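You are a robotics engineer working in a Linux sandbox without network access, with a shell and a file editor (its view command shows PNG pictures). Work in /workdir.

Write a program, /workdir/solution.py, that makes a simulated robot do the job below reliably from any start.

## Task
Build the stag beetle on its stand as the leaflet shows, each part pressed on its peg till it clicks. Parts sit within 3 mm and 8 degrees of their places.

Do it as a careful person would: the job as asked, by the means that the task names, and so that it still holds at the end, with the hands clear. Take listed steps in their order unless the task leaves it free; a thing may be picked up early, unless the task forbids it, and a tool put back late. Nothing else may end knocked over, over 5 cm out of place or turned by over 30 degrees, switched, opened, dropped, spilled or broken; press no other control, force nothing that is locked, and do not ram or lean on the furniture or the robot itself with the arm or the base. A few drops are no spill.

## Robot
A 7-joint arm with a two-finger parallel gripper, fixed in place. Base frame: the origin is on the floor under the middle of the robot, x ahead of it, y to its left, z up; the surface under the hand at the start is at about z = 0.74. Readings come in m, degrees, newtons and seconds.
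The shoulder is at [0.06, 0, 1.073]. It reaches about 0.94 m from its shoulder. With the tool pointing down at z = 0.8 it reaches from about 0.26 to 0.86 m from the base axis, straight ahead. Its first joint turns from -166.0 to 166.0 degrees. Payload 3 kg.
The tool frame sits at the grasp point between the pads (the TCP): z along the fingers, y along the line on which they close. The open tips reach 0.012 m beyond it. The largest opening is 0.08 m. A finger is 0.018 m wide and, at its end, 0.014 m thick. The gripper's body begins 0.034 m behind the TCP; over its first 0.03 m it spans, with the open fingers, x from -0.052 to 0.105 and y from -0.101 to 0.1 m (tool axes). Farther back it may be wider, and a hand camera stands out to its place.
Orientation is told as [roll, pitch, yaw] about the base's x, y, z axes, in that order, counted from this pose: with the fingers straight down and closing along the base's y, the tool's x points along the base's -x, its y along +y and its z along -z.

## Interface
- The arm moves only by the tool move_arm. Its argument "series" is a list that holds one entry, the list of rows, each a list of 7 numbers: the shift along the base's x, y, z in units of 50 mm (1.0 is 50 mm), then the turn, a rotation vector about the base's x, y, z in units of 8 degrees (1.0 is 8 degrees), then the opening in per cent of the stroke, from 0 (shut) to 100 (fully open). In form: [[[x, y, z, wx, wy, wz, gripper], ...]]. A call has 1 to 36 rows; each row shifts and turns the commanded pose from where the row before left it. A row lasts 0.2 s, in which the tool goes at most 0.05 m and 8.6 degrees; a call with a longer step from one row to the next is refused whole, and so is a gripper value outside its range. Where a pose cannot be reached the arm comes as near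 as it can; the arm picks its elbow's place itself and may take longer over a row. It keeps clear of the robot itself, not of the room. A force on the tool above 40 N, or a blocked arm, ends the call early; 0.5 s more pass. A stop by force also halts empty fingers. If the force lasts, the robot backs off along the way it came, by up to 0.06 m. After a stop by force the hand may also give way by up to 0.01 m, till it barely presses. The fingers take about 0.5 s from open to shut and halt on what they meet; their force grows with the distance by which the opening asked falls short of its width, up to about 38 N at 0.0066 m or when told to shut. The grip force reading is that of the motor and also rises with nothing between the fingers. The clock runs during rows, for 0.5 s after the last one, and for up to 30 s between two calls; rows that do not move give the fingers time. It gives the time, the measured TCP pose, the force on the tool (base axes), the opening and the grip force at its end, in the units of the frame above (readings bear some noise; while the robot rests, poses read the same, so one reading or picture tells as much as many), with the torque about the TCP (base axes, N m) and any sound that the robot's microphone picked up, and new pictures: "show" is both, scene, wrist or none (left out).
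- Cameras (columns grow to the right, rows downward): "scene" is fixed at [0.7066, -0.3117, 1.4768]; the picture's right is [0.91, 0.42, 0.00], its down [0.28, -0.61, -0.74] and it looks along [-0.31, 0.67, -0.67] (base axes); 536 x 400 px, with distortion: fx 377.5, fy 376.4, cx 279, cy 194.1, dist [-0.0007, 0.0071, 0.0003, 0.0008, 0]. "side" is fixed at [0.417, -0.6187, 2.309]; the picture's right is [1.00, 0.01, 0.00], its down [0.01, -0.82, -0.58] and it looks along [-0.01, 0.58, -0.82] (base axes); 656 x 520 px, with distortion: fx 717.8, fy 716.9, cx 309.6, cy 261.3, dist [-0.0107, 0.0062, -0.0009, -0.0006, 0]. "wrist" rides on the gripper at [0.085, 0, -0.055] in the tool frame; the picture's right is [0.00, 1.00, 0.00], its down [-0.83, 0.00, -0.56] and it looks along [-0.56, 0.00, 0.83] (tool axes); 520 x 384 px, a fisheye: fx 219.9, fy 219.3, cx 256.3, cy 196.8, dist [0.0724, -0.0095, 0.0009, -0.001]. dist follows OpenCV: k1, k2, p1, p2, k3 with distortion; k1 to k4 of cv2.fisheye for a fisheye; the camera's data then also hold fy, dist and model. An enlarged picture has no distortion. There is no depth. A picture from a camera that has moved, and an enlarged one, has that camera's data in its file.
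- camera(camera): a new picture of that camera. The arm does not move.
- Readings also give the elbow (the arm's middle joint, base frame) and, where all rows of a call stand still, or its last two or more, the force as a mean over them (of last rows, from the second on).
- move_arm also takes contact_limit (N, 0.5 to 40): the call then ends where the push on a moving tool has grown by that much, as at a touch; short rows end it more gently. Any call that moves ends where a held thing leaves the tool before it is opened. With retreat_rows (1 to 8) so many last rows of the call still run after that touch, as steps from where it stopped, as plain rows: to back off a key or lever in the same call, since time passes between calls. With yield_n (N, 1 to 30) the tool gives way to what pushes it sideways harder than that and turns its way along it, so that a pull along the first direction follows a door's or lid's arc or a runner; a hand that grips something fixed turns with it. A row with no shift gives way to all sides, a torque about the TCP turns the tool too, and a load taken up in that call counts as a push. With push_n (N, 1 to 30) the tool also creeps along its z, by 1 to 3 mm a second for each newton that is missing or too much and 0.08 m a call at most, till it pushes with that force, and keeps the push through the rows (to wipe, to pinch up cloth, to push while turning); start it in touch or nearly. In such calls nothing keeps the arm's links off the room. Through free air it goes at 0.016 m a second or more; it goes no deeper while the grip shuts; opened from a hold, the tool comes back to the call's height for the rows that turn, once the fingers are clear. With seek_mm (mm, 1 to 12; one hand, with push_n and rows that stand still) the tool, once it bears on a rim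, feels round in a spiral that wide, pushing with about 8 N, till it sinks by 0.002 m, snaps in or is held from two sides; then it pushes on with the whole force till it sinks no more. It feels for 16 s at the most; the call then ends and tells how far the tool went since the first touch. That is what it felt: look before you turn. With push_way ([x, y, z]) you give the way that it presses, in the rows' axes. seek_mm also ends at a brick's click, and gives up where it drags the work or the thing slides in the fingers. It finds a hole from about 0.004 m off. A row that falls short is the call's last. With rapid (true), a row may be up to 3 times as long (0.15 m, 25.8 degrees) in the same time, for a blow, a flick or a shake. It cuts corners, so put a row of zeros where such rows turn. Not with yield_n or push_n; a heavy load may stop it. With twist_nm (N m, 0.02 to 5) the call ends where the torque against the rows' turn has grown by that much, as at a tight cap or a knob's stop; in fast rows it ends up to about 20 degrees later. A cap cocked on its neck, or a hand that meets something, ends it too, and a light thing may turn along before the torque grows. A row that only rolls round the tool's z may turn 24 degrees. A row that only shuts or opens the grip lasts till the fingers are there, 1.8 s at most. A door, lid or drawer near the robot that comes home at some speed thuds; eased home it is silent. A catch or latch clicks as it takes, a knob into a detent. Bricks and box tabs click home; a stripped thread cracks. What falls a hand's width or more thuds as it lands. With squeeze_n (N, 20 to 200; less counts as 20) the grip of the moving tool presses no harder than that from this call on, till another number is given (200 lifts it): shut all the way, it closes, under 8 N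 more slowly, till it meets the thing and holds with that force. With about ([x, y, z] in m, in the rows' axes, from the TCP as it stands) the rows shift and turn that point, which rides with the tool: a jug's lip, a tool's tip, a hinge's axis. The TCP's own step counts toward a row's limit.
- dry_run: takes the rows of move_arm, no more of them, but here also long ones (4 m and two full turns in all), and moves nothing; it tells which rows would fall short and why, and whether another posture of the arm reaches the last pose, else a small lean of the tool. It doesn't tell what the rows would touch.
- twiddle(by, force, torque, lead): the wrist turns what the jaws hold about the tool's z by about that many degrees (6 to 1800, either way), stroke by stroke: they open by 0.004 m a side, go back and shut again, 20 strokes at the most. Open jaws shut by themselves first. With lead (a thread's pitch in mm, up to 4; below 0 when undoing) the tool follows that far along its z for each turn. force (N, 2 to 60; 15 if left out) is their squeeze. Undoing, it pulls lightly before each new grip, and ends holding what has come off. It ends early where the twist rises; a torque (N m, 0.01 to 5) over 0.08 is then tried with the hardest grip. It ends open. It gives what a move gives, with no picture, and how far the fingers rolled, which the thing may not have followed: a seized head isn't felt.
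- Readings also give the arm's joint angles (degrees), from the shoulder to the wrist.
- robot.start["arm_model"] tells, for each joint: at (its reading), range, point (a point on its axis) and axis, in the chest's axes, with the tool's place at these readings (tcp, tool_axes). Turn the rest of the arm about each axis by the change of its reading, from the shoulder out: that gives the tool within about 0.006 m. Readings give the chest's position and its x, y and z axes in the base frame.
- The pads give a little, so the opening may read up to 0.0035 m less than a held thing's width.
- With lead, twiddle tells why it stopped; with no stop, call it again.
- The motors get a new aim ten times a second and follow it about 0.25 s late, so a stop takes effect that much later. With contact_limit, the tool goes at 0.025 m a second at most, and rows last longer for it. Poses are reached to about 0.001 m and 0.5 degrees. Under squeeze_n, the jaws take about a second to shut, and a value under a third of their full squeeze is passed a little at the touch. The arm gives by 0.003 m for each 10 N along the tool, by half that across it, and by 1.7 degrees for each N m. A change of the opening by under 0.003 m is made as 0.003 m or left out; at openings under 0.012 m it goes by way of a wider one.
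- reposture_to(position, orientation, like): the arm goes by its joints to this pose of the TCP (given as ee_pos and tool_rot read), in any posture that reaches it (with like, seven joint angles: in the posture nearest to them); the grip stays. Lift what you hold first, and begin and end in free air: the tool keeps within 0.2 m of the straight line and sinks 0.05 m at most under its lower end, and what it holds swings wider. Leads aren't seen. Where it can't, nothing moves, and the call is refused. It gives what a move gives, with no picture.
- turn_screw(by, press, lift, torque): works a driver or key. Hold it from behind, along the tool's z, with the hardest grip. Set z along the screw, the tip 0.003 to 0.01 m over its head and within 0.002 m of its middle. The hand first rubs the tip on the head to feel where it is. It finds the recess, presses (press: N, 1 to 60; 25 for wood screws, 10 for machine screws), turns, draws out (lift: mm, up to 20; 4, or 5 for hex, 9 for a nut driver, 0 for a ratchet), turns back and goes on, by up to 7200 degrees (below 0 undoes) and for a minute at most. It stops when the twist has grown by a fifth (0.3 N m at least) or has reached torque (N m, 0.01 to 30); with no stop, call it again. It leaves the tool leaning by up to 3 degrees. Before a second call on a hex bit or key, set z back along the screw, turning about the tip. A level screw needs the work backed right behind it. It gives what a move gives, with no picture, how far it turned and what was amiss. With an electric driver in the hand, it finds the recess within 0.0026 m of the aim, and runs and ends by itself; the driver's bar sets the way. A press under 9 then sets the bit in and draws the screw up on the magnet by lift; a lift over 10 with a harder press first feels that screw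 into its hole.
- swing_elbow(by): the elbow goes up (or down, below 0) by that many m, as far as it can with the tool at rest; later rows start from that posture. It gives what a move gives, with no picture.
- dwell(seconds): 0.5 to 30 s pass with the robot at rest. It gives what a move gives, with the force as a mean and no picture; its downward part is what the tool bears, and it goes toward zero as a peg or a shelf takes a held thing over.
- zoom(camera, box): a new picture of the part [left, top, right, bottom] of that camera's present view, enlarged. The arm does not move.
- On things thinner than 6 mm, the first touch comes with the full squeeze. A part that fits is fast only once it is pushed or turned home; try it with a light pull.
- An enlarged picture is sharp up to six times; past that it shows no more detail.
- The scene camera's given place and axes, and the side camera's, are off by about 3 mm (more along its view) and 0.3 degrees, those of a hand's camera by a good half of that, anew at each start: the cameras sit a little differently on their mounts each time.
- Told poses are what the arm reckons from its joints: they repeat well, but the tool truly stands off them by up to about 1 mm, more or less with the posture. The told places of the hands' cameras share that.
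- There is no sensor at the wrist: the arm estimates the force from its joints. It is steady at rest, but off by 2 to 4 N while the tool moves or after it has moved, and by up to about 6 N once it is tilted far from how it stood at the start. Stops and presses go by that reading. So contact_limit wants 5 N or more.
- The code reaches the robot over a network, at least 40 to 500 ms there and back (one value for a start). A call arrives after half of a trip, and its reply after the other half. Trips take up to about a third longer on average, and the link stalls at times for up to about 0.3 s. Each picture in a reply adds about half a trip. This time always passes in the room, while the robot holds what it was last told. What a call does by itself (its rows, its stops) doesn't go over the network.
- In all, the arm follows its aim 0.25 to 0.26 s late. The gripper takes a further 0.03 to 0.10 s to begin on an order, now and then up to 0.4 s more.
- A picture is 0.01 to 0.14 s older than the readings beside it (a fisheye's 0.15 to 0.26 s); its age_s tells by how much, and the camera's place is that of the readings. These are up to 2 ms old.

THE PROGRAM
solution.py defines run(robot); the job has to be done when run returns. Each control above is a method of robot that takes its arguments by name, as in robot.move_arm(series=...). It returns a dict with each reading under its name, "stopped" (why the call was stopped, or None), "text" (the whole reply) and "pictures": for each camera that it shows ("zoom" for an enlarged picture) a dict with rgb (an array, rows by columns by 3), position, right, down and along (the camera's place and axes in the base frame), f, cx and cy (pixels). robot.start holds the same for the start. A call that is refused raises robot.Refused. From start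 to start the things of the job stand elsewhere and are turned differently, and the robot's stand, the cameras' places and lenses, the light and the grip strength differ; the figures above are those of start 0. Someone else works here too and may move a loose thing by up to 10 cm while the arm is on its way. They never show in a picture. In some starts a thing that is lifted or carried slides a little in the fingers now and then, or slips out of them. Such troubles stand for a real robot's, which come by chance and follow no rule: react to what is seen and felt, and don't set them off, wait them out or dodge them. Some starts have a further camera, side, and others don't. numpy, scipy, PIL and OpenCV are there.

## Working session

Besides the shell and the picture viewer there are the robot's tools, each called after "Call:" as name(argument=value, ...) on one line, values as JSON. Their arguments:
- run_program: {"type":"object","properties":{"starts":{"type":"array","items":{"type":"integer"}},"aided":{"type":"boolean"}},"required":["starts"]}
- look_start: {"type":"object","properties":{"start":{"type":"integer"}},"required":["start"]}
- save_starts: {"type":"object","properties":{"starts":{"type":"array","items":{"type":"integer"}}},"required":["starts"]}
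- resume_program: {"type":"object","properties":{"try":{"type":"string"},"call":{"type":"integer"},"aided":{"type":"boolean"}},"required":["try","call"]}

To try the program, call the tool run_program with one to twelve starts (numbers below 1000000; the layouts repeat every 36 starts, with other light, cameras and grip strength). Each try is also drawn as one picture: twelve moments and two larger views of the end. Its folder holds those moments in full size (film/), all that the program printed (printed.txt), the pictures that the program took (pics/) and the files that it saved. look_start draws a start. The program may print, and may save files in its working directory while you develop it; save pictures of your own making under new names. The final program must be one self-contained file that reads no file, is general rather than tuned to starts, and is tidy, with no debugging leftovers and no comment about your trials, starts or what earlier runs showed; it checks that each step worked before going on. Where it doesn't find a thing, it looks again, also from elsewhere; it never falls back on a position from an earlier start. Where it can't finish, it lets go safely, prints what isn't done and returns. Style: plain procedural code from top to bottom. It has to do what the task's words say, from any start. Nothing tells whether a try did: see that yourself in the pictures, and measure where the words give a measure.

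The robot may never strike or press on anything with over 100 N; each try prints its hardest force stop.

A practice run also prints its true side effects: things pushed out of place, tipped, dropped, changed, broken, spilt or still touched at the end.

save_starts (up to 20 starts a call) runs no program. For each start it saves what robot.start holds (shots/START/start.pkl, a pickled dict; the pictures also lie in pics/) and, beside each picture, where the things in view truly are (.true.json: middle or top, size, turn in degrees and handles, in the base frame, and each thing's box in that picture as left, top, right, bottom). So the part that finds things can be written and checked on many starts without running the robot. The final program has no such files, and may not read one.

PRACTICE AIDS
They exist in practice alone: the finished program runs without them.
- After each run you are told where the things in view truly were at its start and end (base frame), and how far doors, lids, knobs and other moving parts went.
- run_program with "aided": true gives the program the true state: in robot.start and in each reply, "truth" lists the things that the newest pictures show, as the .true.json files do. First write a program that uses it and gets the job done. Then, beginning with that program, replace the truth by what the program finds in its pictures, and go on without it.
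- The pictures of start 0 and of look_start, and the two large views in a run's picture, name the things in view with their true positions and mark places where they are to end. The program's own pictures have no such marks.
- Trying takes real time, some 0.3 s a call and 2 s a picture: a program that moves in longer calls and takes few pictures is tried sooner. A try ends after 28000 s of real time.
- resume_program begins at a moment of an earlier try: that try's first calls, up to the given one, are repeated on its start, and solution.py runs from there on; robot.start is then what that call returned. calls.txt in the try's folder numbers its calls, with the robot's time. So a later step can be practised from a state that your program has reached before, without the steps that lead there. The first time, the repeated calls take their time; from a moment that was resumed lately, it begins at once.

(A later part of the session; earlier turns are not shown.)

```bash
cd /workdir && cat src/g_plan.py src/f_x_fallen.py
```

```text
# ---------------------------------------------------------------- choosing grips and places

# In a part's frame: the pads' middle (x, y), the fingertips' height, the pads' heading and the width between them.
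FITTING_GRIPS = {
    "hind leg": [(-3.5, 0, 7, 0, 14)], "middle leg": [(-1, 0, 7, 0, 14)], "front leg": [(-2, 0, 7, 0, 14)],
    "jaw": [(0, -2.5, 7, 90, 14)], "feeler": [(0.3, 0, 7, 0, 14)], "wing": [(20, 2.2, 3, 5.2, 6.5)],
    "wing case": [(-0.5, 0, 2.5, 0, 14)], "thorax": [(0, -2, 12.5, 90, 55.4), (0, 13, 19.5, 90, 38.6)],
    "abdomen": [(0, 2.3, 5, 90, 47.5)], "head": [(0, 9.5, 13.8, 0, 35)], "neck shield": [(0, -0.5, 14, 90, 61)],
    "name plate": [(0, 0, 3, 90, 63.6)]}
# Grips that only serve to lay a part somewhere else.
SPARE_GRIPS = {
    "hind leg": [(18.5, -10.9, 1.2, -30.5, 12), (-3.5, 0, 1.2, 0, 14), (42, -44, 1.2, -79, 7)],
    "middle leg": [(21, -1.2, 1.2, -3.8, 12), (-1, 0, 1.2, 0, 14), (54, -18.5, 1.2, -53, 7)],
    "front leg": [(19.5, 5.3, 1.2, 15.5, 12), (-2, 0, 1.2, 0, 14), (45, 28.5, 1.2, 65, 7)],
    "jaw": [(0, -2.5, 1.2, 90, 14), (7.5, 16, 1.2, 56, 11.5), (11, 44, 1.2, 90, 23)],
    "feeler": [(17.3, 6.9, 1.2, 21.8, 4.6), (26.8, 29, 1.2, 82, 10)],
    "wing": [(-3, 0, 2.8, 0, 14), (52, 3.7, 2.8, -4, 6)],
    "wing case": [(58, 8, 2, 8, 39.5), (58, 8, 2, 28, 43), (58, 8, 2, -12, 43), (80, 10, 2, 6, 36)],
    "thorax": [(0, 1, 8, 0, 47.5), (0, 1, 8, 90, 55.4)],
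    "abdomen": [(0, -5, 4, 0, 60), (0, -1, 4, 60, 53), (0, -1, 4, 120, 53), (0, -4, 4, 30, 60), (0, -4, 4, 150, 60)],
    "head": [(0, 9.5, 8, 0, 35), (0, 9.5, 8, 20, 47), (0, 9.5, 8, -20, 47), (0, 6.5, 8, 90, 77.2)],
    "neck shield": [(0, -0.5, 8, 0, 31), (0, -0.5, 8, 20, 37), (0, -0.5, 8, -20, 37), (0, -0.5, 8, 90, 61)],
    "name plate": [(0, 0, 2, 0, 17.7)]}
STAND_GRIPS = {"stand": [(0, -95, 19.2, 90, 16)]}
# Spots on a part's top on which the shut fingertips can press; the first lies over the socket.
TOUCHES = {
    "hind leg": [(-1, 0, 11), (21.6, -12.7, 12.2), (44, -54, 8)],
    "middle leg": [(-1, 0, 11), (23.7, -1.4, 12), (58, -24, 8)],
    "front leg": [(-1, 0, 11), (20.4, 5.5, 12.7), (48, 35, 8.3)],
    "jaw": [(0, -1, 11), (15, 30, 11.8)], "feeler": [(0, 0, 11), (26.3, 29, 6.4)],
    "wing": [(-1, 0, 11), (70, -18, 1.8), (96, -21, 1.8), (48, -21, 1.8), (75, -32, 1.8)],
    "wing case": [(-1, 0, 11), (58, 8, 16), (55, -1, 14.5), (61, 17, 14.5), (80, 11, 14.5)],
    "thorax": [(0, 14, 38.7)], "abdomen": [(0, -4, 22)], "head": [(0, 4.5, 24)], "neck shield": [(0, -0.5, 27)],
    "name plate": [(0, 0, 15.2), (-22, 0, 15.2), (22, 0, 15.2)]}
# The parts that leave the fingers no room to press them while they are held: the height at which they're let go.
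LET_GO = {"wing": 1.0, **{kind: 4.3 for kind in LIMB_PEGS}}


def kind_of(name):
    return name.replace("left ", "").replace("right ", "")


def grips_of(name, table):
    """The tool's poses in the part's frame for the table's grips, either way round and leaning."""
    grips, left = [], name.startswith("left")
    hub_hidden = table is FITTING_GRIPS and name not in MIDDLE_PARTS
    for rank, (x, y, tips, heading, width) in enumerate(table[kind_of(name)]):
        x, heading = (-x, 180 - heading) if left else (x, heading)
        opening = np.clip(width + 9, 13, 80)
        for flip in (0, 180):
            for lean in range(-16, 41, 8):
                tip = pose(x, y, tips + 9 * abs(np.sin(np.radians(lean))), heading + flip) @ pose(x=-0.15 * lean)
                T = tip @ hand_pose(0, 0, 0, 0, lean) @ pose(z=-12)
                own = apply(inverse(T), SURFACES[name][::1 + 3 * (name == "stand")])
                if min(box_gap(own, box) for box in HAND + finger_boxes(width + 2, opening)) > 0:
                    grips.append({"pose": T, "width": width, "opening": opening, "key": (name, x, y, heading + flip),
                                  "cost": 3 * rank + 0.5 * abs(lean) + (flip / 12 if hub_hidden else 0)})
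    return grips


def top_spots(name, T):
    """Spots on which the fingertips can press a part at this pose, the best first."""
    if tilt_of(T) < 1:
        return apply(T, np.multiply(TOUCHES[kind_of(name)], (-1 if name.startswith("left") else 1, 1, 1)))
    body, spots = apply(T, SURFACES[name]), []
    for point in sorted(body[::20], key=lambda p: np.linalg.norm(p - body.mean(0))):
        top = max(near(body, point, 3), key=lambda p: p[2])
        if all(np.linalg.norm(top - spot) > 14 for spot in spots):
            spots.append(top)
    return spots[:8]


def touches_of(name, T, spots, yaw):
    """Like grips, the tool's poses at which the shut fingertips or their lower edge lie on the spots."""
    touches, body = [], apply(T, SURFACES[name])
    for (k, spot), heading, lean in product(enumerate(spots), range(0, 360, 10), (-30, -20, -10, 0, 12, 26, 38, 46)):
        U = hand_pose(*spot, yaw + heading, lean) @ pose(9 * np.sign(lean), 0, -12)
        own = apply(inverse(U), near(body, spot, 40))
        over = -min(box_gap(own, box) for box in [(-9, 9, -14, 14, -34, 12)] + finger_boxes(0, 0)[1:3])
        if over < 0.8:
            touches.append({"pose": inverse(T) @ U, "width": 0, "opening": 0, "key": (name, k, heading // 90, -1),
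                            "cost": abs(lean) + 8 * max(over, 0) + 2 * k})
    return touches


def pinch_lines(name):
    """Frames whose y axes run through two sides of the part that face each other, with the widths between those."""
    lines = []
    for s, shift in product([s for s in SHAPES[name] if s["radius"] > 7],
                            ((0, 0, -0.23), (0, 0, 0), (-0.38, 0, -0.1), (0.38, 0, -0.1))):
        size = np.ptp(s["corners"], axis=0)
        centre = s["middle"] + size * shift * (size[0] > 50, 1, 1)
        for turn in [(0, 0, yaw) for yaw in range(0, 180, 10)] + [(90, 0, 0)]:
            frame, ends = twist(centre, turn), []
            for planes in (other["planes"] for other in SHAPES[name]):
                slope = planes[:, :3] @ frame[:3, 1] + 1e-9
                reach = -(planes @ frame[:, 3]) / slope
                i, o = np.where(slope < 0, reach, -np.inf).argmax(), np.where(slope > 0, reach, np.inf).argmin()
                ends += [(reach[i], -slope[i]), (reach[o], slope[o])] if reach[i] < reach[o] else []
            (low, square_low), (high, square_high) = min(ends), max(ends)
            frame = frame @ pose(y=(low + high) / 2)
            if min(square_low, square_high) > 0.99 and 4 < high - low < 72 and not any(
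                    np.linalg.norm((frame - F)[:3, 3]) < 3 and abs(frame[:3, 1] @ F[:3, 1]) > 0.99 for F, _ in lines):
                lines.append((frame, high - low))
    return lines


def loose_grips(job, name, T):
    """Grips for a part that lies any way round."""
    grips, leans = [], (-30, -23, -15, 0, 15, 30, 44)
    for (k, (frame, width)), side, lean in product(enumerate(pinch_lines(name)), (1, -1), leans):
        (x, y, z), opening = side * (T @ frame)[:3, 1], np.clip(width + 9, 13, 80)
        roll = np.degrees(np.arcsin(np.clip(z, -1, 1)))
        hand = hand_pose(*(T @ frame)[:3, 3], np.degrees(np.arctan2(-x, y)), lean, roll)
        cost = np.linalg.norm(frame[:3, 3] - middle_of(name)) / 8 + 60 / width + abs(lean) / 8 + abs(roll) / 3
        for depth, aside in product((6, 3, 0), (0, -5, 5)) if abs(roll) < 34 else ():
            U = hand @ pose(aside, 0, depth - 12)
            if apply(U, box_corners(finger_boxes(width, opening)))[:, 2].min() > job["mat"][2, 3] + 0.8:
                own = apply(inverse(U) @ T, SURFACES[name][::2])
                if min(box_gap(own, box) for box in HAND + finger_boxes(width + 2.5, opening)) > 0:
                    grips.append({"pose": inverse(T) @ U, "width": width, "opening": opening,
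                                  "key": (name, k, side, 0), "cost": cost + abs(aside) / 2 + (6 - depth) ** 2 / 3})
                    break
    return grips + [g for g in all_grips(name) if abs((T @ g["pose"])[2, 1]) < 0.5 and tilt_of(T) < 35
                    and apply(T @ g["pose"], box_corners(finger_boxes(0, g["opening"])))[:, 2].min() > job["mat"][2, 3]]


def releases(job, name, grips):
    """The grips, each with the pose over the origin in which it would best let the part go to come to rest upright."""
    tilts = np.degrees(np.arccos(-np.c_[resting_directions(name)[:, 2], DIRECTIONS[:, 2]]))
    outcome = (0.6 * tilts[:, 0] + 35 * (tilts[:, 0] > 20) + 0.3 * tilts[:, 1])[NEIGHBOURS].mean(1)
    angles = list(product(range(-30, 101, 10), range(-50, 51, 10)))
    hands = np.array([hand_pose(0, 0, 0, 0, lean, roll) for lean, roll in angles])
    awkward = np.array([abs(lean) / 8 + abs(roll) / 5 for lean, roll in angles])
    chosen = []
    for grip in grips:
        parts = hands @ inverse(grip["pose"])
        hanging = 1 - (parts[:, 2, :3] @ SURFACES[name][::3].T).min(1) - parts[:, 2, 3]
        corners = np.vstack([HAND_CORNERS, box_corners(finger_boxes(0, letting_go(grip)))])
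        margins = np.where(np.arange(len(corners)) < len(HAND_CORNERS), 5, 1.5)
        height = np.maximum((margins - hands[:, 2, :3] @ corners.T).max(1), hanging)
        cost = outcome[(-parts[:, 2, :3] @ DIRECTIONS.T).argmax(1)] + awkward + 0.9 * (height - hanging) + height / 8
        k = cost.argmin()
        chosen.append({**grip, "cost": grip["cost"] + cost[k], "release": raised(parts[k], height[k])})
    return chosen


def letting_go(grip):
    """The opening at which a part falls clear of the fingers."""
    return min(grip["width"] + 20, 80)


def strain(job, T, narrowest, widest, points):
    """How tight it is for the arm to come straight down to a pose: 0 with room to spare, infinite with none."""
    _, span, last_joint = posture(T)
    spare = min((709 - span) / 3, (160 - abs(last_joint + 45)) / 1.5)
    fingers = finger_boxes(narrowest, widest)
    beside = points[points[:, 2] > apply(T, box_corners(fingers))[:, 2].min() + (1.0 if widest == 0 else -0.7)]
    for dz in (0, 15, 35, 55):
        U = backed(T, dz)
        if not reachable(U):
            return np.inf
        spare = min(spare, 2 * boxes_gap(job, U, fingers, beside) - 1.5)
        spare = min(spare, hand_gap(job, U, points) - 4) if spare > 0 else spare
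        if spare <= 0:
            return np.inf
    return 3 * max(0, 8 - spare)


def placing_grips(job, name, stand, points):
    """The grips with which the part can be set on its peg, with the cost of doing so, the cheapest first."""
    seat = raised(stand @ SEATS[name], LET_GO.get(kind_of(name), 0) + 1.5)
    points = near(points, seat[:3, 3], 380)
    grips = [{**g, "cost": g["cost"] + strain(job, seat @ g["pose"], g["width"], g["width"] + 4, points)}
             for g in grips_of(name, FITTING_GRIPS)]
    return sorted((g for g in grips if np.isfinite(g["cost"])), key=lambda g: g["cost"])


def best_grip(job, name, T, grips, points, ends=()):
    """The cheapest of the grips for which there is room with the thing at this pose and the end poses, or None."""
    points = near(points, T[:3, 3], 450)
    best, least = None, np.inf
    for grip in sorted(grips, key=lambda g: g["cost"]):
        cost = grip["cost"] + job["failed"].count(grip["key"]) * 25
        for U in (T, *ends):
            if cost < least:
                cost += strain(job, U @ grip["pose"], grip["width"], grip["opening"], points)
        if cost < least:
            best, least = grip, cost
    return best


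def lifting_grip(job, name, T, grips, points):
    """The best grip, unless something hangs over the part."""
    body = apply(T, SURFACES[name][::5])
    above = near(points[points[:, 2] > max(T[2, 3] + 28, body[:, 2].max())], body.mean(0), 90)
    if len(above) and KDTree(above[:, :2]).query(body[:, :2])[0].min() < 2:
        return None
    return best_grip(job, name, T, grips, points)


def all_grips(name):
    return grips_of(name, SPARE_GRIPS) + grips_of(name, FITTING_GRIPS)


def beetle_points(job, name):
    """Points on the parts that go on the stand before this one."""
    return np.vstack([np.zeros((0, 3))] + [apply(job["poses"]["stand"] @ SEATS[part], SURFACES[part][::3])
                                           for part in ORDER[:ORDER.index(name)]])


def floor_gaps(job, bodies, points):
    """How far each of the bodies' points in the mat's frame keeps from the other points, as seen from above."""
    def cells(p):
        return (p[..., 1] + 300).astype(int).clip(0, 599), (p[..., 0] + 700).astype(int).clip(0, 1399)

    ground = np.ones((600, 1400), np.uint8)
    ground[cells(apply(inverse(job["mat"]), points))] = 0
    return cv2.distanceTransform(ground, cv2.DIST_L2, 3)[cells(bodies)]


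def free_spot(job, name, T, grip, next_grips, later):
    """A pose like T over the mat to which the grip can take the part, and where one of the next grips works.

    A tilted part also needs the room into which it falls.
    """
    mat, points, body = job["mat"], obstacles(job, [name]), apply(T, SURFACES[name][::12])
    foot, upright = pose(*body[body[:, 2].argmin()]), pose(yaw=yaw_of(T)) @ inverse(twist(turn=rotation_of(T)))
    body = np.vstack([body, apply(foot @ upright @ inverse(foot), body)])
    middle = np.r_[body.mean(0)[:2], mat[2, 3]]
    places = plane_grid(np.arange(-400, 401, 20), np.arange(-130, 131, 20)).reshape(-1, 3)
    far = np.linalg.norm(apply(mat, places) - SHOULDER, axis=1)
    way = np.linalg.norm(apply(mat, places) - middle, axis=1)
    spots = []
    for turn in range(-180, 180, 20):
        U = pose(yaw=turn - yaw_of(mat)) @ pose(*-middle)
        bodies = places[:, None] + apply(U, body)
        gap = np.minimum(floor_gaps(job, bodies, later).min(1), ((425, 155) - abs(bodies[..., :2])).min((1, 2)))
        outwards = (apply(mat, places) - SHOULDER)[:, :2] @ (mat @ U @ T @ grip["pose"])[:2, 2] / far
        cost = way / 15 + abs(turn) / 15 + np.maximum(30 + tilt_of(T) / 2 - gap, 0) + np.maximum(far - 720, 0) / 4
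        cost += 60 * np.maximum(outwards - 0.3, 0)
        roomy = gap > 8 + tilt_of(T) / 4
        spots += [(c, mat @ pose(*place) @ U @ T) for c, place in zip(cost[roomy], places[roomy])]
    spots = [U for _, U in sorted(spots, key=lambda spot: spot[0])
             if reachable(U @ grip["pose"]) and reachable(fingers_down(raised(U @ grip["pose"], 60)))
             and any(reachable(U @ g["pose"]) for g in next_grips[:4])]
    for U in spots[:60] + spots[60::12]:
        if strain(job, U @ grip["pose"], grip["width"], grip["opening"], points) < 15 and any(
                strain(job, U @ g["pose"], g["width"], g["opening"], later) < 15 for g in next_grips[:4]):
            return U
    return None


def slides(job, name, T, points):
    """The free ways for a part along the mat, each as its length and two shifts from T, the shortest first."""
    mat = job["mat"]
    body, cells = apply(inverse(mat) @ T, SURFACES[name][::6]), plane_grid(np.arange(-25, 26), np.arange(-25, 26))
    heights = points[:, 2] - mat[2, 3]
    gaps = floor_gaps(job, body + 10 * cells[:, :, None],
                      points[(heights > body[:, 2].min() - 2) & (heights < body[:, 2].max() + 3)])
    crowding = (np.maximum(5 - gaps, 0) ** 2).sum(-1)
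    leaving = crowding < crowding[25, 25] * (1 - np.linalg.norm(cells, axis=-1) / 6)
    clear = gaps.min(-1) > np.clip(gaps[25, 25].min() - 0.5, 1, 5)
    low, high = np.minimum((-428, -158, 0) - body.min(0), 0), np.maximum((428, 158, 0) - body.max(0), 0)
    on_mat = ((10 * cells >= low) & (10 * cells <= high)).all(-1)
    free = {(x, y) for x, y, _ in cells[on_mat & (clear | leaving)]}

    def straight_from(start):
        for dx, dy in product((-1, 0, 1), repeat=2):
            x, y = start[0] + dx, start[1] + dy
            while (dx or dy) and (x, y) in free:
                yield x, y
                x, y = x + dx, y + dy

    ways = {}
    for corner in [(0, 0), *straight_from((0, 0))]:
        for end in straight_from(corner):
            length = 10 * (np.hypot(*corner) + np.hypot(*np.subtract(end, corner))) + 5 * any(corner)
            if length < ways.get(end, [np.inf])[0] and (length < 80 or end[0] % 2 == end[1] % 2 == 0):
                ways[end] = (length, *(mat[:3, :2] @ cell * 10 for cell in (corner, end)))
    return sorted(ways.values(), key=lambda way: way[0] + 0.2 * way[2] @ mat[:3, 1])


def free_drag(job, name, T, next_grips, later, longest=400):
    """A touch and two shifts through which it can drag the part to where one of the next grips works; or None."""
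    points, later = near(obstacles(job, [name]), T[:3, 3], 600), near(later, T[:3, 3], 600)
    touches = [t for t in touches_of(name, T, top_spots(name, T), yaw_of(job["mat"]))
               if np.isfinite(strain(job, T @ t["pose"], 0, 0, points))]
    tries = 0
    for length, corner, end in slides(job, name, T, points) if touches else ():
        goal = pose(*end) @ T
        grip = length <= longest and tries < 30 and lifting_grip(job, name, goal, next_grips, later)
        if grip and strain(job, goal @ grip["pose"], grip["width"], grip["opening"], later) < 9:
            path = [pose(*shift) @ T for shift in (end, corner, (corner + end) / 2, corner / 2)]
            touch, tries = best_grip(job, name, T, touches, points, path), tries + 1
            if touch:
                return touch, (corner, end)
    return None


# ---------------------------------------------------------------- finding a part that has fallen

CELL = 4
SPIRAL = np.arange(2500)
DIRECTIONS = Rotation.from_euler("yz", np.c_[np.arccos(np.linspace(-1, 1, 2500)), 2.39996 * SPIRAL]).apply((0, 0, 1))
NEIGHBOURS = KDTree(DIRECTIONS).query(DIRECTIONS, 20)[1]


def resting_directions(name):
    """For each of the part's directions that may point down as it's let go, the one that does when it lies still."""
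    hulls = [ConvexHull(s["corners"]) for s in SHAPES[name]]
    centre = np.average([h.points.mean(0) for h in hulls], axis=0, weights=[h.volume for h in hulls])
    height = ((np.vstack([h.points for h in hulls]) - centre) @ DIRECTIONS.T).max(0)
    end = NEIGHBOURS[SPIRAL, height[NEIGHBOURS].argmin(1)]
    for _ in range(8):
        end = end[end]
    return DIRECTIONS[end]


def painted_skin(name, chance):
    """Points strewn over a part's outside, about its middle, with their normals and their colours' numbers."""
    rows = []
    for s in SHAPES[name]:
        points = surface_points([s], 1.5)
        for other in SHAPES[name]:
            if other is not s:
                points = points[(points @ other["planes"][:, :3].T + other["planes"][:, 3]).max(1) > 0.05]
        if s["colour"] in PAINTS:
            normals = s["planes"][(points @ s["planes"][:, :3].T + s["planes"][:, 3]).argmax(1), :3]
            rows += [(*p, *n, list(PAINTS).index(s["colour"])) for p, n in zip(points - middle_of(name), normals)]
    rows = chance.permutation(rows)
    return rows[:, :3], rows[:, 3:6], rows[:, 6].astype(int)


def evidence(view, colours, scene, mat):
    """For each colour, a coarse picture that is above zero where it shows and no known thing explains it.

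    The rarer one of the part's colours is, the more it counts. With the pictures come the known things' distances.
    """
    t = tones(cv2.resize(view["rgb"], None, fx=1 / CELL, fy=1 / CELL, interpolation=cv2.INTER_AREA), view["white"])
    pixels = (plane_grid(np.arange(t.shape[1]), np.arange(t.shape[0]))[..., :2] + 0.5) * CELL - 0.5
    depth, shown = (a.reshape(t.shape[:2]) for a in first_hit(view, pixels.reshape(-1, 2), scene))
    alike = np.array([np.minimum(likeness(t, colour) / 0.4, 1) for colour in PAINTS])
    known = np.max([a * ndimage.binary_dilation(shown == c, np.ones((3, 3))) for a, c in zip(alike, PAINTS)], axis=0)
    share = np.bincount(colours, minlength=len(PAINTS))[:, None, None] / len(colours)
    own = (alike * (share > 0)).max(0)
    ground = ground_behind(view, pixels.reshape(-1, 2), mat).reshape(pixels.shape)
    weight = (1 - known) * np.where((abs(ground - (0, 20)) < (445, 200)).all(-1), 1, 0.15)
    return np.minimum(1.6 * own - 1, 0) + weight * (0.3 * own + 0.7 * alike / np.sqrt(share + 0.03)), depth


def evidence_at(view, maps, points, colours):
    """The evidence for its colour behind each point, none where a known thing hides it, and its cell's number."""
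    value, depth = maps
    pixels = project(view, points)
    u, v = np.moveaxis((pixels / CELL).astype(int).clip(0, np.array(depth.shape[::-1]) - 1), -1, 0)
    seen = in_picture(view, pixels) & (np.linalg.norm(points - view["pose"][:3, 3], axis=-1) < depth[v, u] + 3)
    return value[colours, v, u] * seen, v * depth.shape[1] + u


def likely_poses(job, name, views, point):
    """Poses around a point in which the part's outside covers the most evidence, found by trial and error."""
    chance, table = np.random.default_rng(len(job["failed"])), job["mat"][2, 3]
    scene = [(other, T) for other, T in job["poses"].items() if other != name and other not in job["lost"]]
    body, normals, colours = painted_skin(name, chance)
    maps = [evidence(view, colours, scene + view["fingers"], job["mat"]) for view in views]
    corners = body[ConvexHull(body).vertices]

    def rate(turns, places, count):
        """Lifts the places out of the table, and gives each pose's score."""
        places[:, 2] = np.maximum(places[:, 2], table - (turns[:, 2] @ corners.T).min(1))
        points, total = body[:count] @ turns.transpose(0, 2, 1) + places[:, None], 0
        for view, m in zip(views, maps):
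            value, cells = evidence_at(view, m, points, colours[:count])
            facing = np.einsum("ni,nij->nj", view["pose"][:3, 3] - places, turns) @ normals[:count].T > 0
            cells = np.where(facing, cells, -1)
            order = cells.argsort(1)
            fresh = np.diff(np.take_along_axis(cells, order, 1), prepend=-1) > 0
            total = total + (np.take_along_axis(value, order, 1) * fresh).sum(1)
        return total

    space = np.vstack([plane_grid(np.arange(-150, 151, 3), np.arange(-150, 151, 3), z).reshape(-1, 3)
                       for z in range(3, 100, 4)]) + (*point[:2], table)
    odds = np.exp(8 * np.mean([evidence_at(view, m, space, np.bincount(colours).argmax())[0]
                               for view, m in zip(views, maps)], axis=0))
    odds *= np.exp(-np.linalg.norm((space - point)[:, :2], axis=1) / 30)
    rests = np.array([Rotation.align_vectors([(0, 0, -1)], [down])[0].as_matrix()
                      for down in np.unique(resting_directions(name), axis=0)])
    turns = np.vstack([rests[chance.integers(len(rests), size=8000)], Rotation.random(8000, chance).as_matrix(),
                       Rotation.from_rotvec(chance.normal(0, 0.3, (8000, 3))).as_matrix()])
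    turns = Rotation.from_euler("z", chance.uniform(0, 7, (len(turns), 1))).as_matrix() @ turns
    places = space[chance.choice(len(space), len(turns), p=odds / odds.sum())]
    places -= np.einsum("nij,nj->ni", turns, body[chance.integers(len(body), size=len(turns))])
    scores = rate(turns, places, 100)
    for keep, count, sizes in ((700, 250, np.geomspace(9, 2.5, 36)), (150, 1500, np.geomspace(4, 0.7, 60))):
        best = np.argsort(-scores)[:keep]
        turns, places = turns[best], places[best]
        scores = rate(turns, places, count)
        for size in sizes:
            steps = chance.normal(0, size, (2, keep, 3)) * (chance.random((2, keep, 3)) < 0.5)
            trial = Rotation.from_rotvec(steps[0] * 1.5 / radius_of(name)).as_matrix() @ turns, places + steps[1]
            new = rate(*trial, count)
            better = new > scores
            turns[better], places[better], scores[better] = trial[0][better], trial[1][better], new[better]
    poses, outlines = [], []
    for k in np.argsort(-scores):
        placed = corners @ turns[k].T + places[k]
        if all(np.linalg.norm(placed - other, axis=1).mean() > 6 for other in outlines):
            outlines.append(placed)
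            poses.append(twist(places[k], Rotation.from_matrix(turns[k]).as_rotvec(True)) @ pose(*-middle_of(name)))
    return poses


def could_lie(job, name, T):
    """Whether a part at this pose would rest on something, without being sunk in it."""
    body = apply(T, SURFACES[name][::4])
    sunk, gaps = body[:, 2] < job["mat"][2, 3] - 4, [body[:, 2].min() - job["mat"][2, 3]]
    for other, U in around(job, name, T):
        local = apply(inverse(U), body)
        outside = np.min([(local @ s["planes"][:, :3].T + s["planes"][:, 3]).max(1) for s in SHAPES[other]], axis=0)
        sunk |= outside < -2
        gaps.append(outside.min())
    return sunk.mean() < 0.06 and min(gaps) < 7


def distance_between(name, T, U):
    """How far a part's points move on average from one pose to another."""
    return np.linalg.norm(apply(T - U, SURFACES[name][::40]), axis=1).mean()


def seek(job, name, views, point):
    """The best score and pose for a part that may lie any way round, on the table or on other things."""
    def fitted(T, coarse):
        return refit(views, name, T, around(job, name, T), T @ pose(*middle_of(name)), (4, 4, 4, 12, 12, 12),
                     (3, 3, 3, 12, 12, 12) if coarse > 1 else None, coarse)

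    def nudged(view, T):
        return refit([view], name, T, around(job, name, T), pose(*T[:3, 3]), (1, 1, 0.01, 0.01, 0.01, 0.01))

    def rated(T, exact=False):
        scenes = [(view, name, nudged(view, T) if exact else T, around(job, name, T) + view["fingers"])
                  for view in views]
        in_sight = sum(edge_share(*s)[1] for s in scenes) / (sum(edge_share(*s[:3])[1] for s in scenes) + 1)
        refuted = sum(other == name and distance_between(name, T, U) < 5 for other, U in job["refuted"])
        trust = min(in_sight / 0.7, 1) * could_lie(job, name, T) * 0.9 ** refuted
        return np.mean([agreement(*s) for s in scenes]) * trust, T

    fits = sorted((rated(fitted(T, 2)) for T in likely_poses(job, name, views, point)[:40]), key=lambda fit: -fit[0])
    fits = [rated(fitted(T, 1), True) for _, T in fits[:6]]
    known = {other: T for other, T in job["poses"].items() if other not in [name, *job["lost"]]}
    flat = [pose(*T[:2, 3], job["mat"][2, 3], yaw_of(T)) for _, T in fits if tilt_of(T) < 25]
    for T in flat + list(recognise(views[:1], job["mat"], [name], known).values()):
        score, T = rated(readable(views, name, settle(views, name, T, around(job, name, T), 4)), True)
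        fits.append((1.1 * score, T))
    return max(fits, key=lambda fit: fit[0])
```

```bash
cd /workdir && cat src/d_arm.py
```

```text
# ---------------------------------------------------------------- reach and room

TABLE = 740.0
SHOULDER = np.array([60.0, 0.0, 1073.0])
UPPER_ARM, FOREARM = 326.6, 392.8

# Boxes in the tool frame, as (x0, x1, y0, y1, z0, z1).
HAND = [(-19, 19, -101, 101, -70, -34), (-25, 25, -104, 104, -125, -70), (-33, 33, -90, 90, -145, -98),
        (-33, 33, -55, 55, -100, -70), (-52, -19, -17, 17, -80, -36), (72, 110, -14, 14, -85, -47),
        (25, 75, -6, 6, -100, -62), (-46, 46, -22, 22, -280, -100), (-22, 22, -46, 46, -280, -100),
        (-37, 37, -37, 37, -280, -100)]


def posture(T):
    """With the elbow up: the wrist's centre, its distance from the shoulder, and the last joint's angle.

    The distance is infinite where the hand would have to bend back beyond the forearm's line.
    """
    flange, down = apply(T, (0, 0, -207)), T[:3, 2]
    forearm = flange - SHOULDER
    for _ in range(3):
        out = forearm - (forearm @ down) * down
        out /= np.linalg.norm(out)
        wrist = flange - 88 * out
        span = np.linalg.norm(wrist - SHOULDER)
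        line = (wrist - SHOULDER) / span
        up = np.array([0, 0, 1.0]) - line[2] * line
        bend = np.arccos(np.clip((FOREARM ** 2 + span ** 2 - UPPER_ARM ** 2) / (2 * FOREARM * span), -1, 1)) - 0.21
        forearm = np.cos(bend) * line - np.sin(bend) * up / np.linalg.norm(up)
        if forearm @ out < 0.1:
            span = np.inf
            break
    return wrist, span, wrap(np.degrees(np.arctan2(out @ T[:3, 1], -out @ T[:3, 0])) + 45) - 45


def reachable(T):
    _, span, last_joint = posture(T)
    return 208 < span < 706 and -203 < last_joint < 113


def box_gap(points, box):
    """The least distance of the points from a box; below zero where one is inside."""
    if not len(points):
        return np.inf
    low, high = np.array(box[0::2]), np.array(box[1::2])
    out = np.maximum(low - points, points - high)
    gap = out.max(1)
    close = gap < gap.min() * 1.5
    return gap.min() if gap.min() <= 0 else np.linalg.norm(np.maximum(out[close], 0), axis=1).min()


def box_corners(boxes):
    return np.array([(x, y, z) for b in boxes for x in b[0:2] for y in b[2:4] for z in b[4:6]], float)


HAND_CORNERS = box_corners(HAND)


def finger_boxes(narrowest, widest):
    """The room that the fingers take between two openings."""
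    a, b = narrowest / 2, widest / 2
    right = [(-9, 9, a, b + 14, -6, 12), (-10, 10, a, b + 20, -14, -6), (-11, 11, a, b + 26, -34, -14)]
    return right + [(x0, x1, -y1, -y0, z0, z1) for x0, x1, y0, y1, z0, z1 in right]


def things_as_points(job, without=()):
    return np.vstack([np.zeros((0, 3))] + [apply(T, SURFACES[name]) for name, T in job["poses"].items()
                                           if name not in without])


def obstacles(job, without=()):
    return np.vstack([things_as_points(job, without), job["room"]])


def near(points, middle, radius):
    return points[(abs(points[:, 0] - middle[0]) < radius) & (abs(points[:, 1] - middle[1]) < radius)]


def hand_gap(job, T, points):
    """How far the hand and the wrist keep from the points, the wall and the table."""
    mat, wrist = job["mat"], posture(T)[0]
    corners = apply(T, HAND_CORNERS)
    points = points[points[:, 2] > min(corners[:, 2].min() - 25, wrist[2] - 90)]
    local = apply(inverse(T), near(points, apply(T, (0, 0, -120)), 230))
    local = local[(abs(local[:, :2]) < 135).all(1) & (local[:, 2] < -5) & (local[:, 2] > -310)]
    return min(min(box_gap(local, box) for box in HAND),
               np.linalg.norm((near(points, wrist, 140) - wrist) * (1, 1, 1.5), axis=1).min(initial=140) - 105,
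               job["wall"] - apply(inverse(mat), corners)[:, 1].max(),
               job["wall"] - apply(inverse(mat), wrist)[1] - 105,
               min(corners[:, 2].min() + 3, wrist[2] - 70) - mat[2, 3])


def boxes_gap(job, T, boxes, points):
    """How far boxes in the tool frame keep from the points and the wall."""
    corners = apply(T, box_corners(boxes))
    points = points[((points > corners.min(0) - 20) & (points < corners.max(0) + 20)).all(1)]
    local = apply(inverse(T), points)
    return min(20, *(box_gap(local, box) for box in boxes),
               job["wall"] - apply(inverse(job["mat"]), corners)[:, 1].max())


def has_room(job, T, narrowest, widest, points):
    fingers = finger_boxes(narrowest, widest)
    beside = points[points[:, 2] > apply(T, box_corners(fingers))[:, 2].min() + 1]
    return boxes_gap(job, T, fingers, beside) > 0 and hand_gap(job, T, points) > 1


# ---------------------------------------------------------------- moving

def note(job, reply):
    T = pose(*np.array(reply["ee_pos"]) * 1000)
    T[:3, :3] = Rotation.from_euler("xyz", reply["tool_rot"], degrees=True).as_matrix()
    job["tool"], job["width"], job["joints"] = T @ DOWN, reply["grip_width"] * 1000, reply["joint angles"]
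    job["force"] = np.array(reply.get("mean force", reply["wrist_force"]))
    job["clicked"] |= "snap" in str(reply.get("heard", ""))


def between(A, B, step):
    """Poses from A to B, turning the way that the last joint allows."""
    ends = []
    for T in (A, B):
        upright = T @ DOWN
        yaw = yaw_of(upright)
        turned = np.degrees(np.arctan2(T[1, 3], T[0, 3] - SHOULDER[0])) - posture(T)[2]
        ends.append(np.r_[T[:3, 3], turned + wrap(yaw - turned), rotation_of(upright @ pose(yaw=-yaw))])
    a, b = ends
    n = int(np.ceil(max(np.linalg.norm((b - a)[:3]) / step, np.linalg.norm((b - a)[3:]) / 7.5)))
    return [twist(v[:3], v[4:]) @ pose(yaw=v[3]) @ DOWN for v in np.linspace(a, b, n + 1)[1:]]


def move(job, targets, opening=None, rest=0, step=30.0, **options):
    """Goes through the poses and rests some rows. Tells whether nothing stopped the arm."""
    if opening is not None:
        job["opening"] = float(np.clip(opening, 0, 80))
    path = [job["aim"]]
    for target in targets:
        path += between(path[-1], target, step)
    path += path[-1:] * max(rest, len(path) == 1)
    rows = [[*map(float, (b - a)[:3, 3] / 50), *map(float, rotation_of(b @ inverse(a)) / 8), job["opening"] / 0.8]
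            for a, b in zip(path, path[1:])]
    for first in range(0, len(rows), 36):
        reply = job["robot"].move_arm(series=[rows[first:first + 36]], **options)
        note(job, reply)
        if reply["stopped"] or "out of reach" in reply["text"]:
            job["aim"] = job["tool"]
            return False
    job["aim"] = path[-1]
    return True


def led(job, T):
    """The pose to ask for so that the tool, which trails its aim a little, comes to T."""
    return pose(*np.clip((job["aim"] - job["tool"])[:3, 3], (-3, -3, -4), 3)) @ T


def hug_ground(way, gap, under):
    """The way with each pose as low as leaves room there and at the poses next to it, under or over what juts out."""
    heights = []
    for T in way:
        levels = TABLE + np.arange(6, 151, 6)
        wanted = min(gap(raised(T, levels[-1] - T[2, 3])) - 6, 15)
        change = next((z for z in (levels if under else levels[::-1])
                       if (gap(raised(T, z - T[2, 3])) > wanted) == under), levels[0])
        heights.append(change if under else change + 6)
    return [raised(T, z - T[2, 3]) for T, z in zip(way, ndimage.maximum_filter1d(heights, 3))]


def travel(job, target, opening=None, rest=2):
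    """Goes to a pose by the shortest of a few routes that keeps clear of everything; with a part, low and gently."""
    points = np.vstack([things_as_points(job, [job["held"]])[::4], job["room"]])
    boxes, tree = finger_boxes(0, max(job["width"], opening or 0)), KDTree(points)

    def gap(T):
        least = min(hand_gap(job, T, points), boxes_gap(job, T, boxes, points), 3 * (712 - posture(T)[1]))
        if job["held"]:
            load = apply(T @ job["in hand"], SURFACES[job["held"]][::6])
            free = min(tree.query(load, distance_upper_bound=20)[0].min(), load[:, 2].min() - job["mat"][2, 3])
            least = min(least, 1.7 * (free - 2), job["wall"] - apply(inverse(job["mat"]), load)[:, 1].max())
        return least

    def inwards(T, height, inset):
        x, y, z = apply(inverse(job["mat"]), T[:3, 3])
        place = apply(job["mat"], (np.clip(x, inset - 520, 520 - inset), min(y, 220 - inset), max(z, height)))
        return pose(*place - T[:3, 3]) @ (fingers_down(T) if inset > 130 else T)

    def poses_along(route, step):
        return [T for a, b in zip([job["aim"]] + route, route) for T in between(a, b, step)]

    if posture(target)[1] > 712 or not has_room(job, target, 0, job["width"] if opening is None else opening, points):
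        return False
    first, last = gap(job["aim"]) - 1, gap(target) - 1
    ends = [fingers_down(raised(T, 40)) if tilt_of(T @ DOWN) > 52 else T for T in (job["aim"], target)]

    def routes():
        for height, inset in [(0, 0), (0, 130), (0, 220), (110, 0), (110, 130), (130, 220), (200, 130), (200, 260),
                              (300, 260)]:
            route = [ends[0], *(inwards(T, height, inset) for T in ends if height + inset), ends[1], target]
            if job["held"] and not height:
                for under in (True, False):
                    yield hug_ground([job["aim"]] + poses_along(route, 15), gap, under) + [target]
            elif height or not inset:
                yield route

    best = (-np.inf, None)
    for route in routes():
        way, share = poses_along(route, 20), np.inf
        for k, T in enumerate(way):
            wanted = min(15, first + 2 * max(k - 2, 0), last + 2 * max(len(way) - k - 4, 0))
            share = min(share, 1 + (gap(T) - wanted) / max(wanted - 2, 2))
            if share <= best[0]:
                break
        if share > best[0]:
            best = (share, route)
        if share >= (0.5 if job["held"] else 1):
            break
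    arrived = best[0] > 0 and move(job, best[1], opening, rest, 18 if job["held"] else 30)
    job["aim"] = job["tool"]
    return arrived


def home_pose(job):
    """A pose high over the front of the mat."""
    heading = np.degrees(np.arctan2(job["mat"][1, 3], job["mat"][0, 3]))
    return pose(yaw=heading) @ hand_pose(460, 0, TABLE + 260, 45)


def straighten_arm(job):
    """Brings the elbow back into the plane of the arm if it has strayed far out of it."""
    home = home_pose(job)
    if abs(job["joints"][2]) > 65 and (travel(job, home) or travel(job, home)):
        yaw = float(yaw_of(home @ DOWN))
        with suppress(job["robot"].Refused):
            note(job, job["robot"].reposture_to(position=(home[:3, 3] / 1000).tolist(), orientation=[0, 0, yaw],
                                                like=[yaw - 45, 0, 0, 140, 0, 50, -45]))
            job["aim"] = job["tool"]


def wrist_view(job, T):
    return {**job["lens"], "pose": T @ job["mount"]}


def disc(middle, radius):
    ring = np.radians(np.arange(0, 360, 30))
    return middle + radius * np.c_[np.cos(ring), np.sin(ring), 0 * ring]


def photograph(job, points):
    """An enlarged picture from the hand's camera of the part of its view that holds the points."""
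    pixels = project(wrist_view(job, job["tool"]), points)
    size = np.array(job["lens"]["rgb"].shape[1::-1])
    middle, half = (pixels.max(0) + pixels.min(0)) / 2, np.clip(np.ptp(pixels, axis=0) / 2, 44, 160)
    middle = np.clip(middle, 44, size - 44)
    box = np.r_[np.maximum(middle - half, 0), np.minimum(middle + half, size)]
    reply = job["robot"].zoom(camera="wrist", box=[int(v) for v in box])
    job["clicked"] |= "snap" in str(reply.get("heard", ""))
    view = view_of(reply["pictures"]["zoom"])
    view["pose"] = view["pose"] @ job["correction"]
    view["fingers"] = [("finger", job["tool"] @ pose(yaw=yaw) @ pose(y=job["width"] / 2)) for yaw in (0, 180)]
    view["fingers"].append(("palm", job["tool"]))
    expose(view, job["cast"])
    return view


def look_at(job, point, radius, distance, yaw=None, slant=0.0):
    """Photographs a disc around a point from as near to straight above as there is room for."""
    straighten_arm(job)
    mat, yaw = job["mat"], yaw_of(job["aim"] @ DOWN) if yaw is None else yaw
    inward = np.r_[SHOULDER[:2] - point[:2], 0]
    sides = [inward / np.linalg.norm(inward), -mat[:3, 1]]
    half_angle = np.degrees(np.arctan(radius / distance))
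    choices = []
    for turn in range(-180, 180, 20):
        for lean in (-10, 0, 10, 18, 26):
            T = hand_pose(0, 0, 0, yaw + turn, lean)
            eye = (T @ job["mount"])[:3, 3]
            for off in (0, 10, 20, 30, 40):
                for side in sides[:1 + (off > 0)]:
                    way = side * np.tan(np.radians(off)) + (0, 0, 1)
                    way = way - pose(yaw=yaw + turn)[:3, 0] * np.tan(np.radians(slant))
                    way /= np.linalg.norm(way)
                    x, y, z = -way @ (T @ job["mount"])[:3, :3]
                    if -46 + half_angle < np.degrees(np.arctan2(y, z)) < 13 - half_angle * 0.7 and abs(x) < 0.5:
                        cost = off + 0.12 * abs(turn) + 0.1 * abs(lean) + 10 * np.hypot(x, y)
                        choices.append((cost, pose(*point + way * distance - eye) @ T))
    points = np.vstack([things_as_points(job, [job["held"]])[::4], job["room"]])
    tries = 0
    for _, T in sorted(choices, key=lambda c: c[0]):
        if (reachable(T) and hand_gap(job, T, points) > 20
                and boxes_gap(job, T, finger_boxes(0, 80), points) > 12):
            if travel(job, T):
                return photograph(job, disc(point, radius))
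            tries += 1
            if tries == 4:
                break
    return None
```

```bash
cd /workdir && cat t43.py && python3 tr.py runs/042_start84 | tail -50 | cut -c1-200
```

```text
exec(open('dv.py').read())
ims=[]
for n in sys.argv[2:]:
    job=pickle.load(open(f'{sys.argv[1]}/job{n}.pkl','rb')); shape_stand(job['fitted']); name=[p for p in ORDER if p not in job['fitted']][0]; T=job['poses'][name]; P=obstacles(job,[name])
    G=releases(job,name,loose_grips(job,name,T)); S=[strain(job,T@g['pose'],g['width'],g['opening'],P) for g in G]
    print(n,job['lost'],round(tilt_of(T)),(apply(T,SURFACES[name])[:,2].min()-740).round(),len(G),[(g['key'][1:],round(g['width']),round(g['cost']),round(s)) for g,s in zip(G,S) if np.isfinite(s)][:8],lifting_grip(job,name,T,G,P) is not None)
survey True [] table 739.96 corr [-1.0, -1.4, 1.7] [-0.04, 0.23, -0.2]
left front leg #132: drag(right jaw h-1 l0) relocate right jaw True |140 drag(left wing h-1 l0) relocate left wing True |148 take(h180 l8) rel[0.6,-0.2,3.2] | snap26
right front leg #174: take(right jaw h90 l-16) relocate right jaw True |186 drag(right wing h-1 l0) relocate right wing True |194 take(h65 l0) relocate right front leg True |206 take(h0 l0) rel[0.5,0.
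right feeler #311: take(h0 l-8) rel[0.4,-0.2,3.3] | NOT SEEN ON PEG |340 NOT SEEN ON PEG |342 lost['right feeler'] TRAVEL FAILED seek right feeler 0.61 at[546.0,22.0,777.0] tilt89 truthNone look drag(
end real1563s
```

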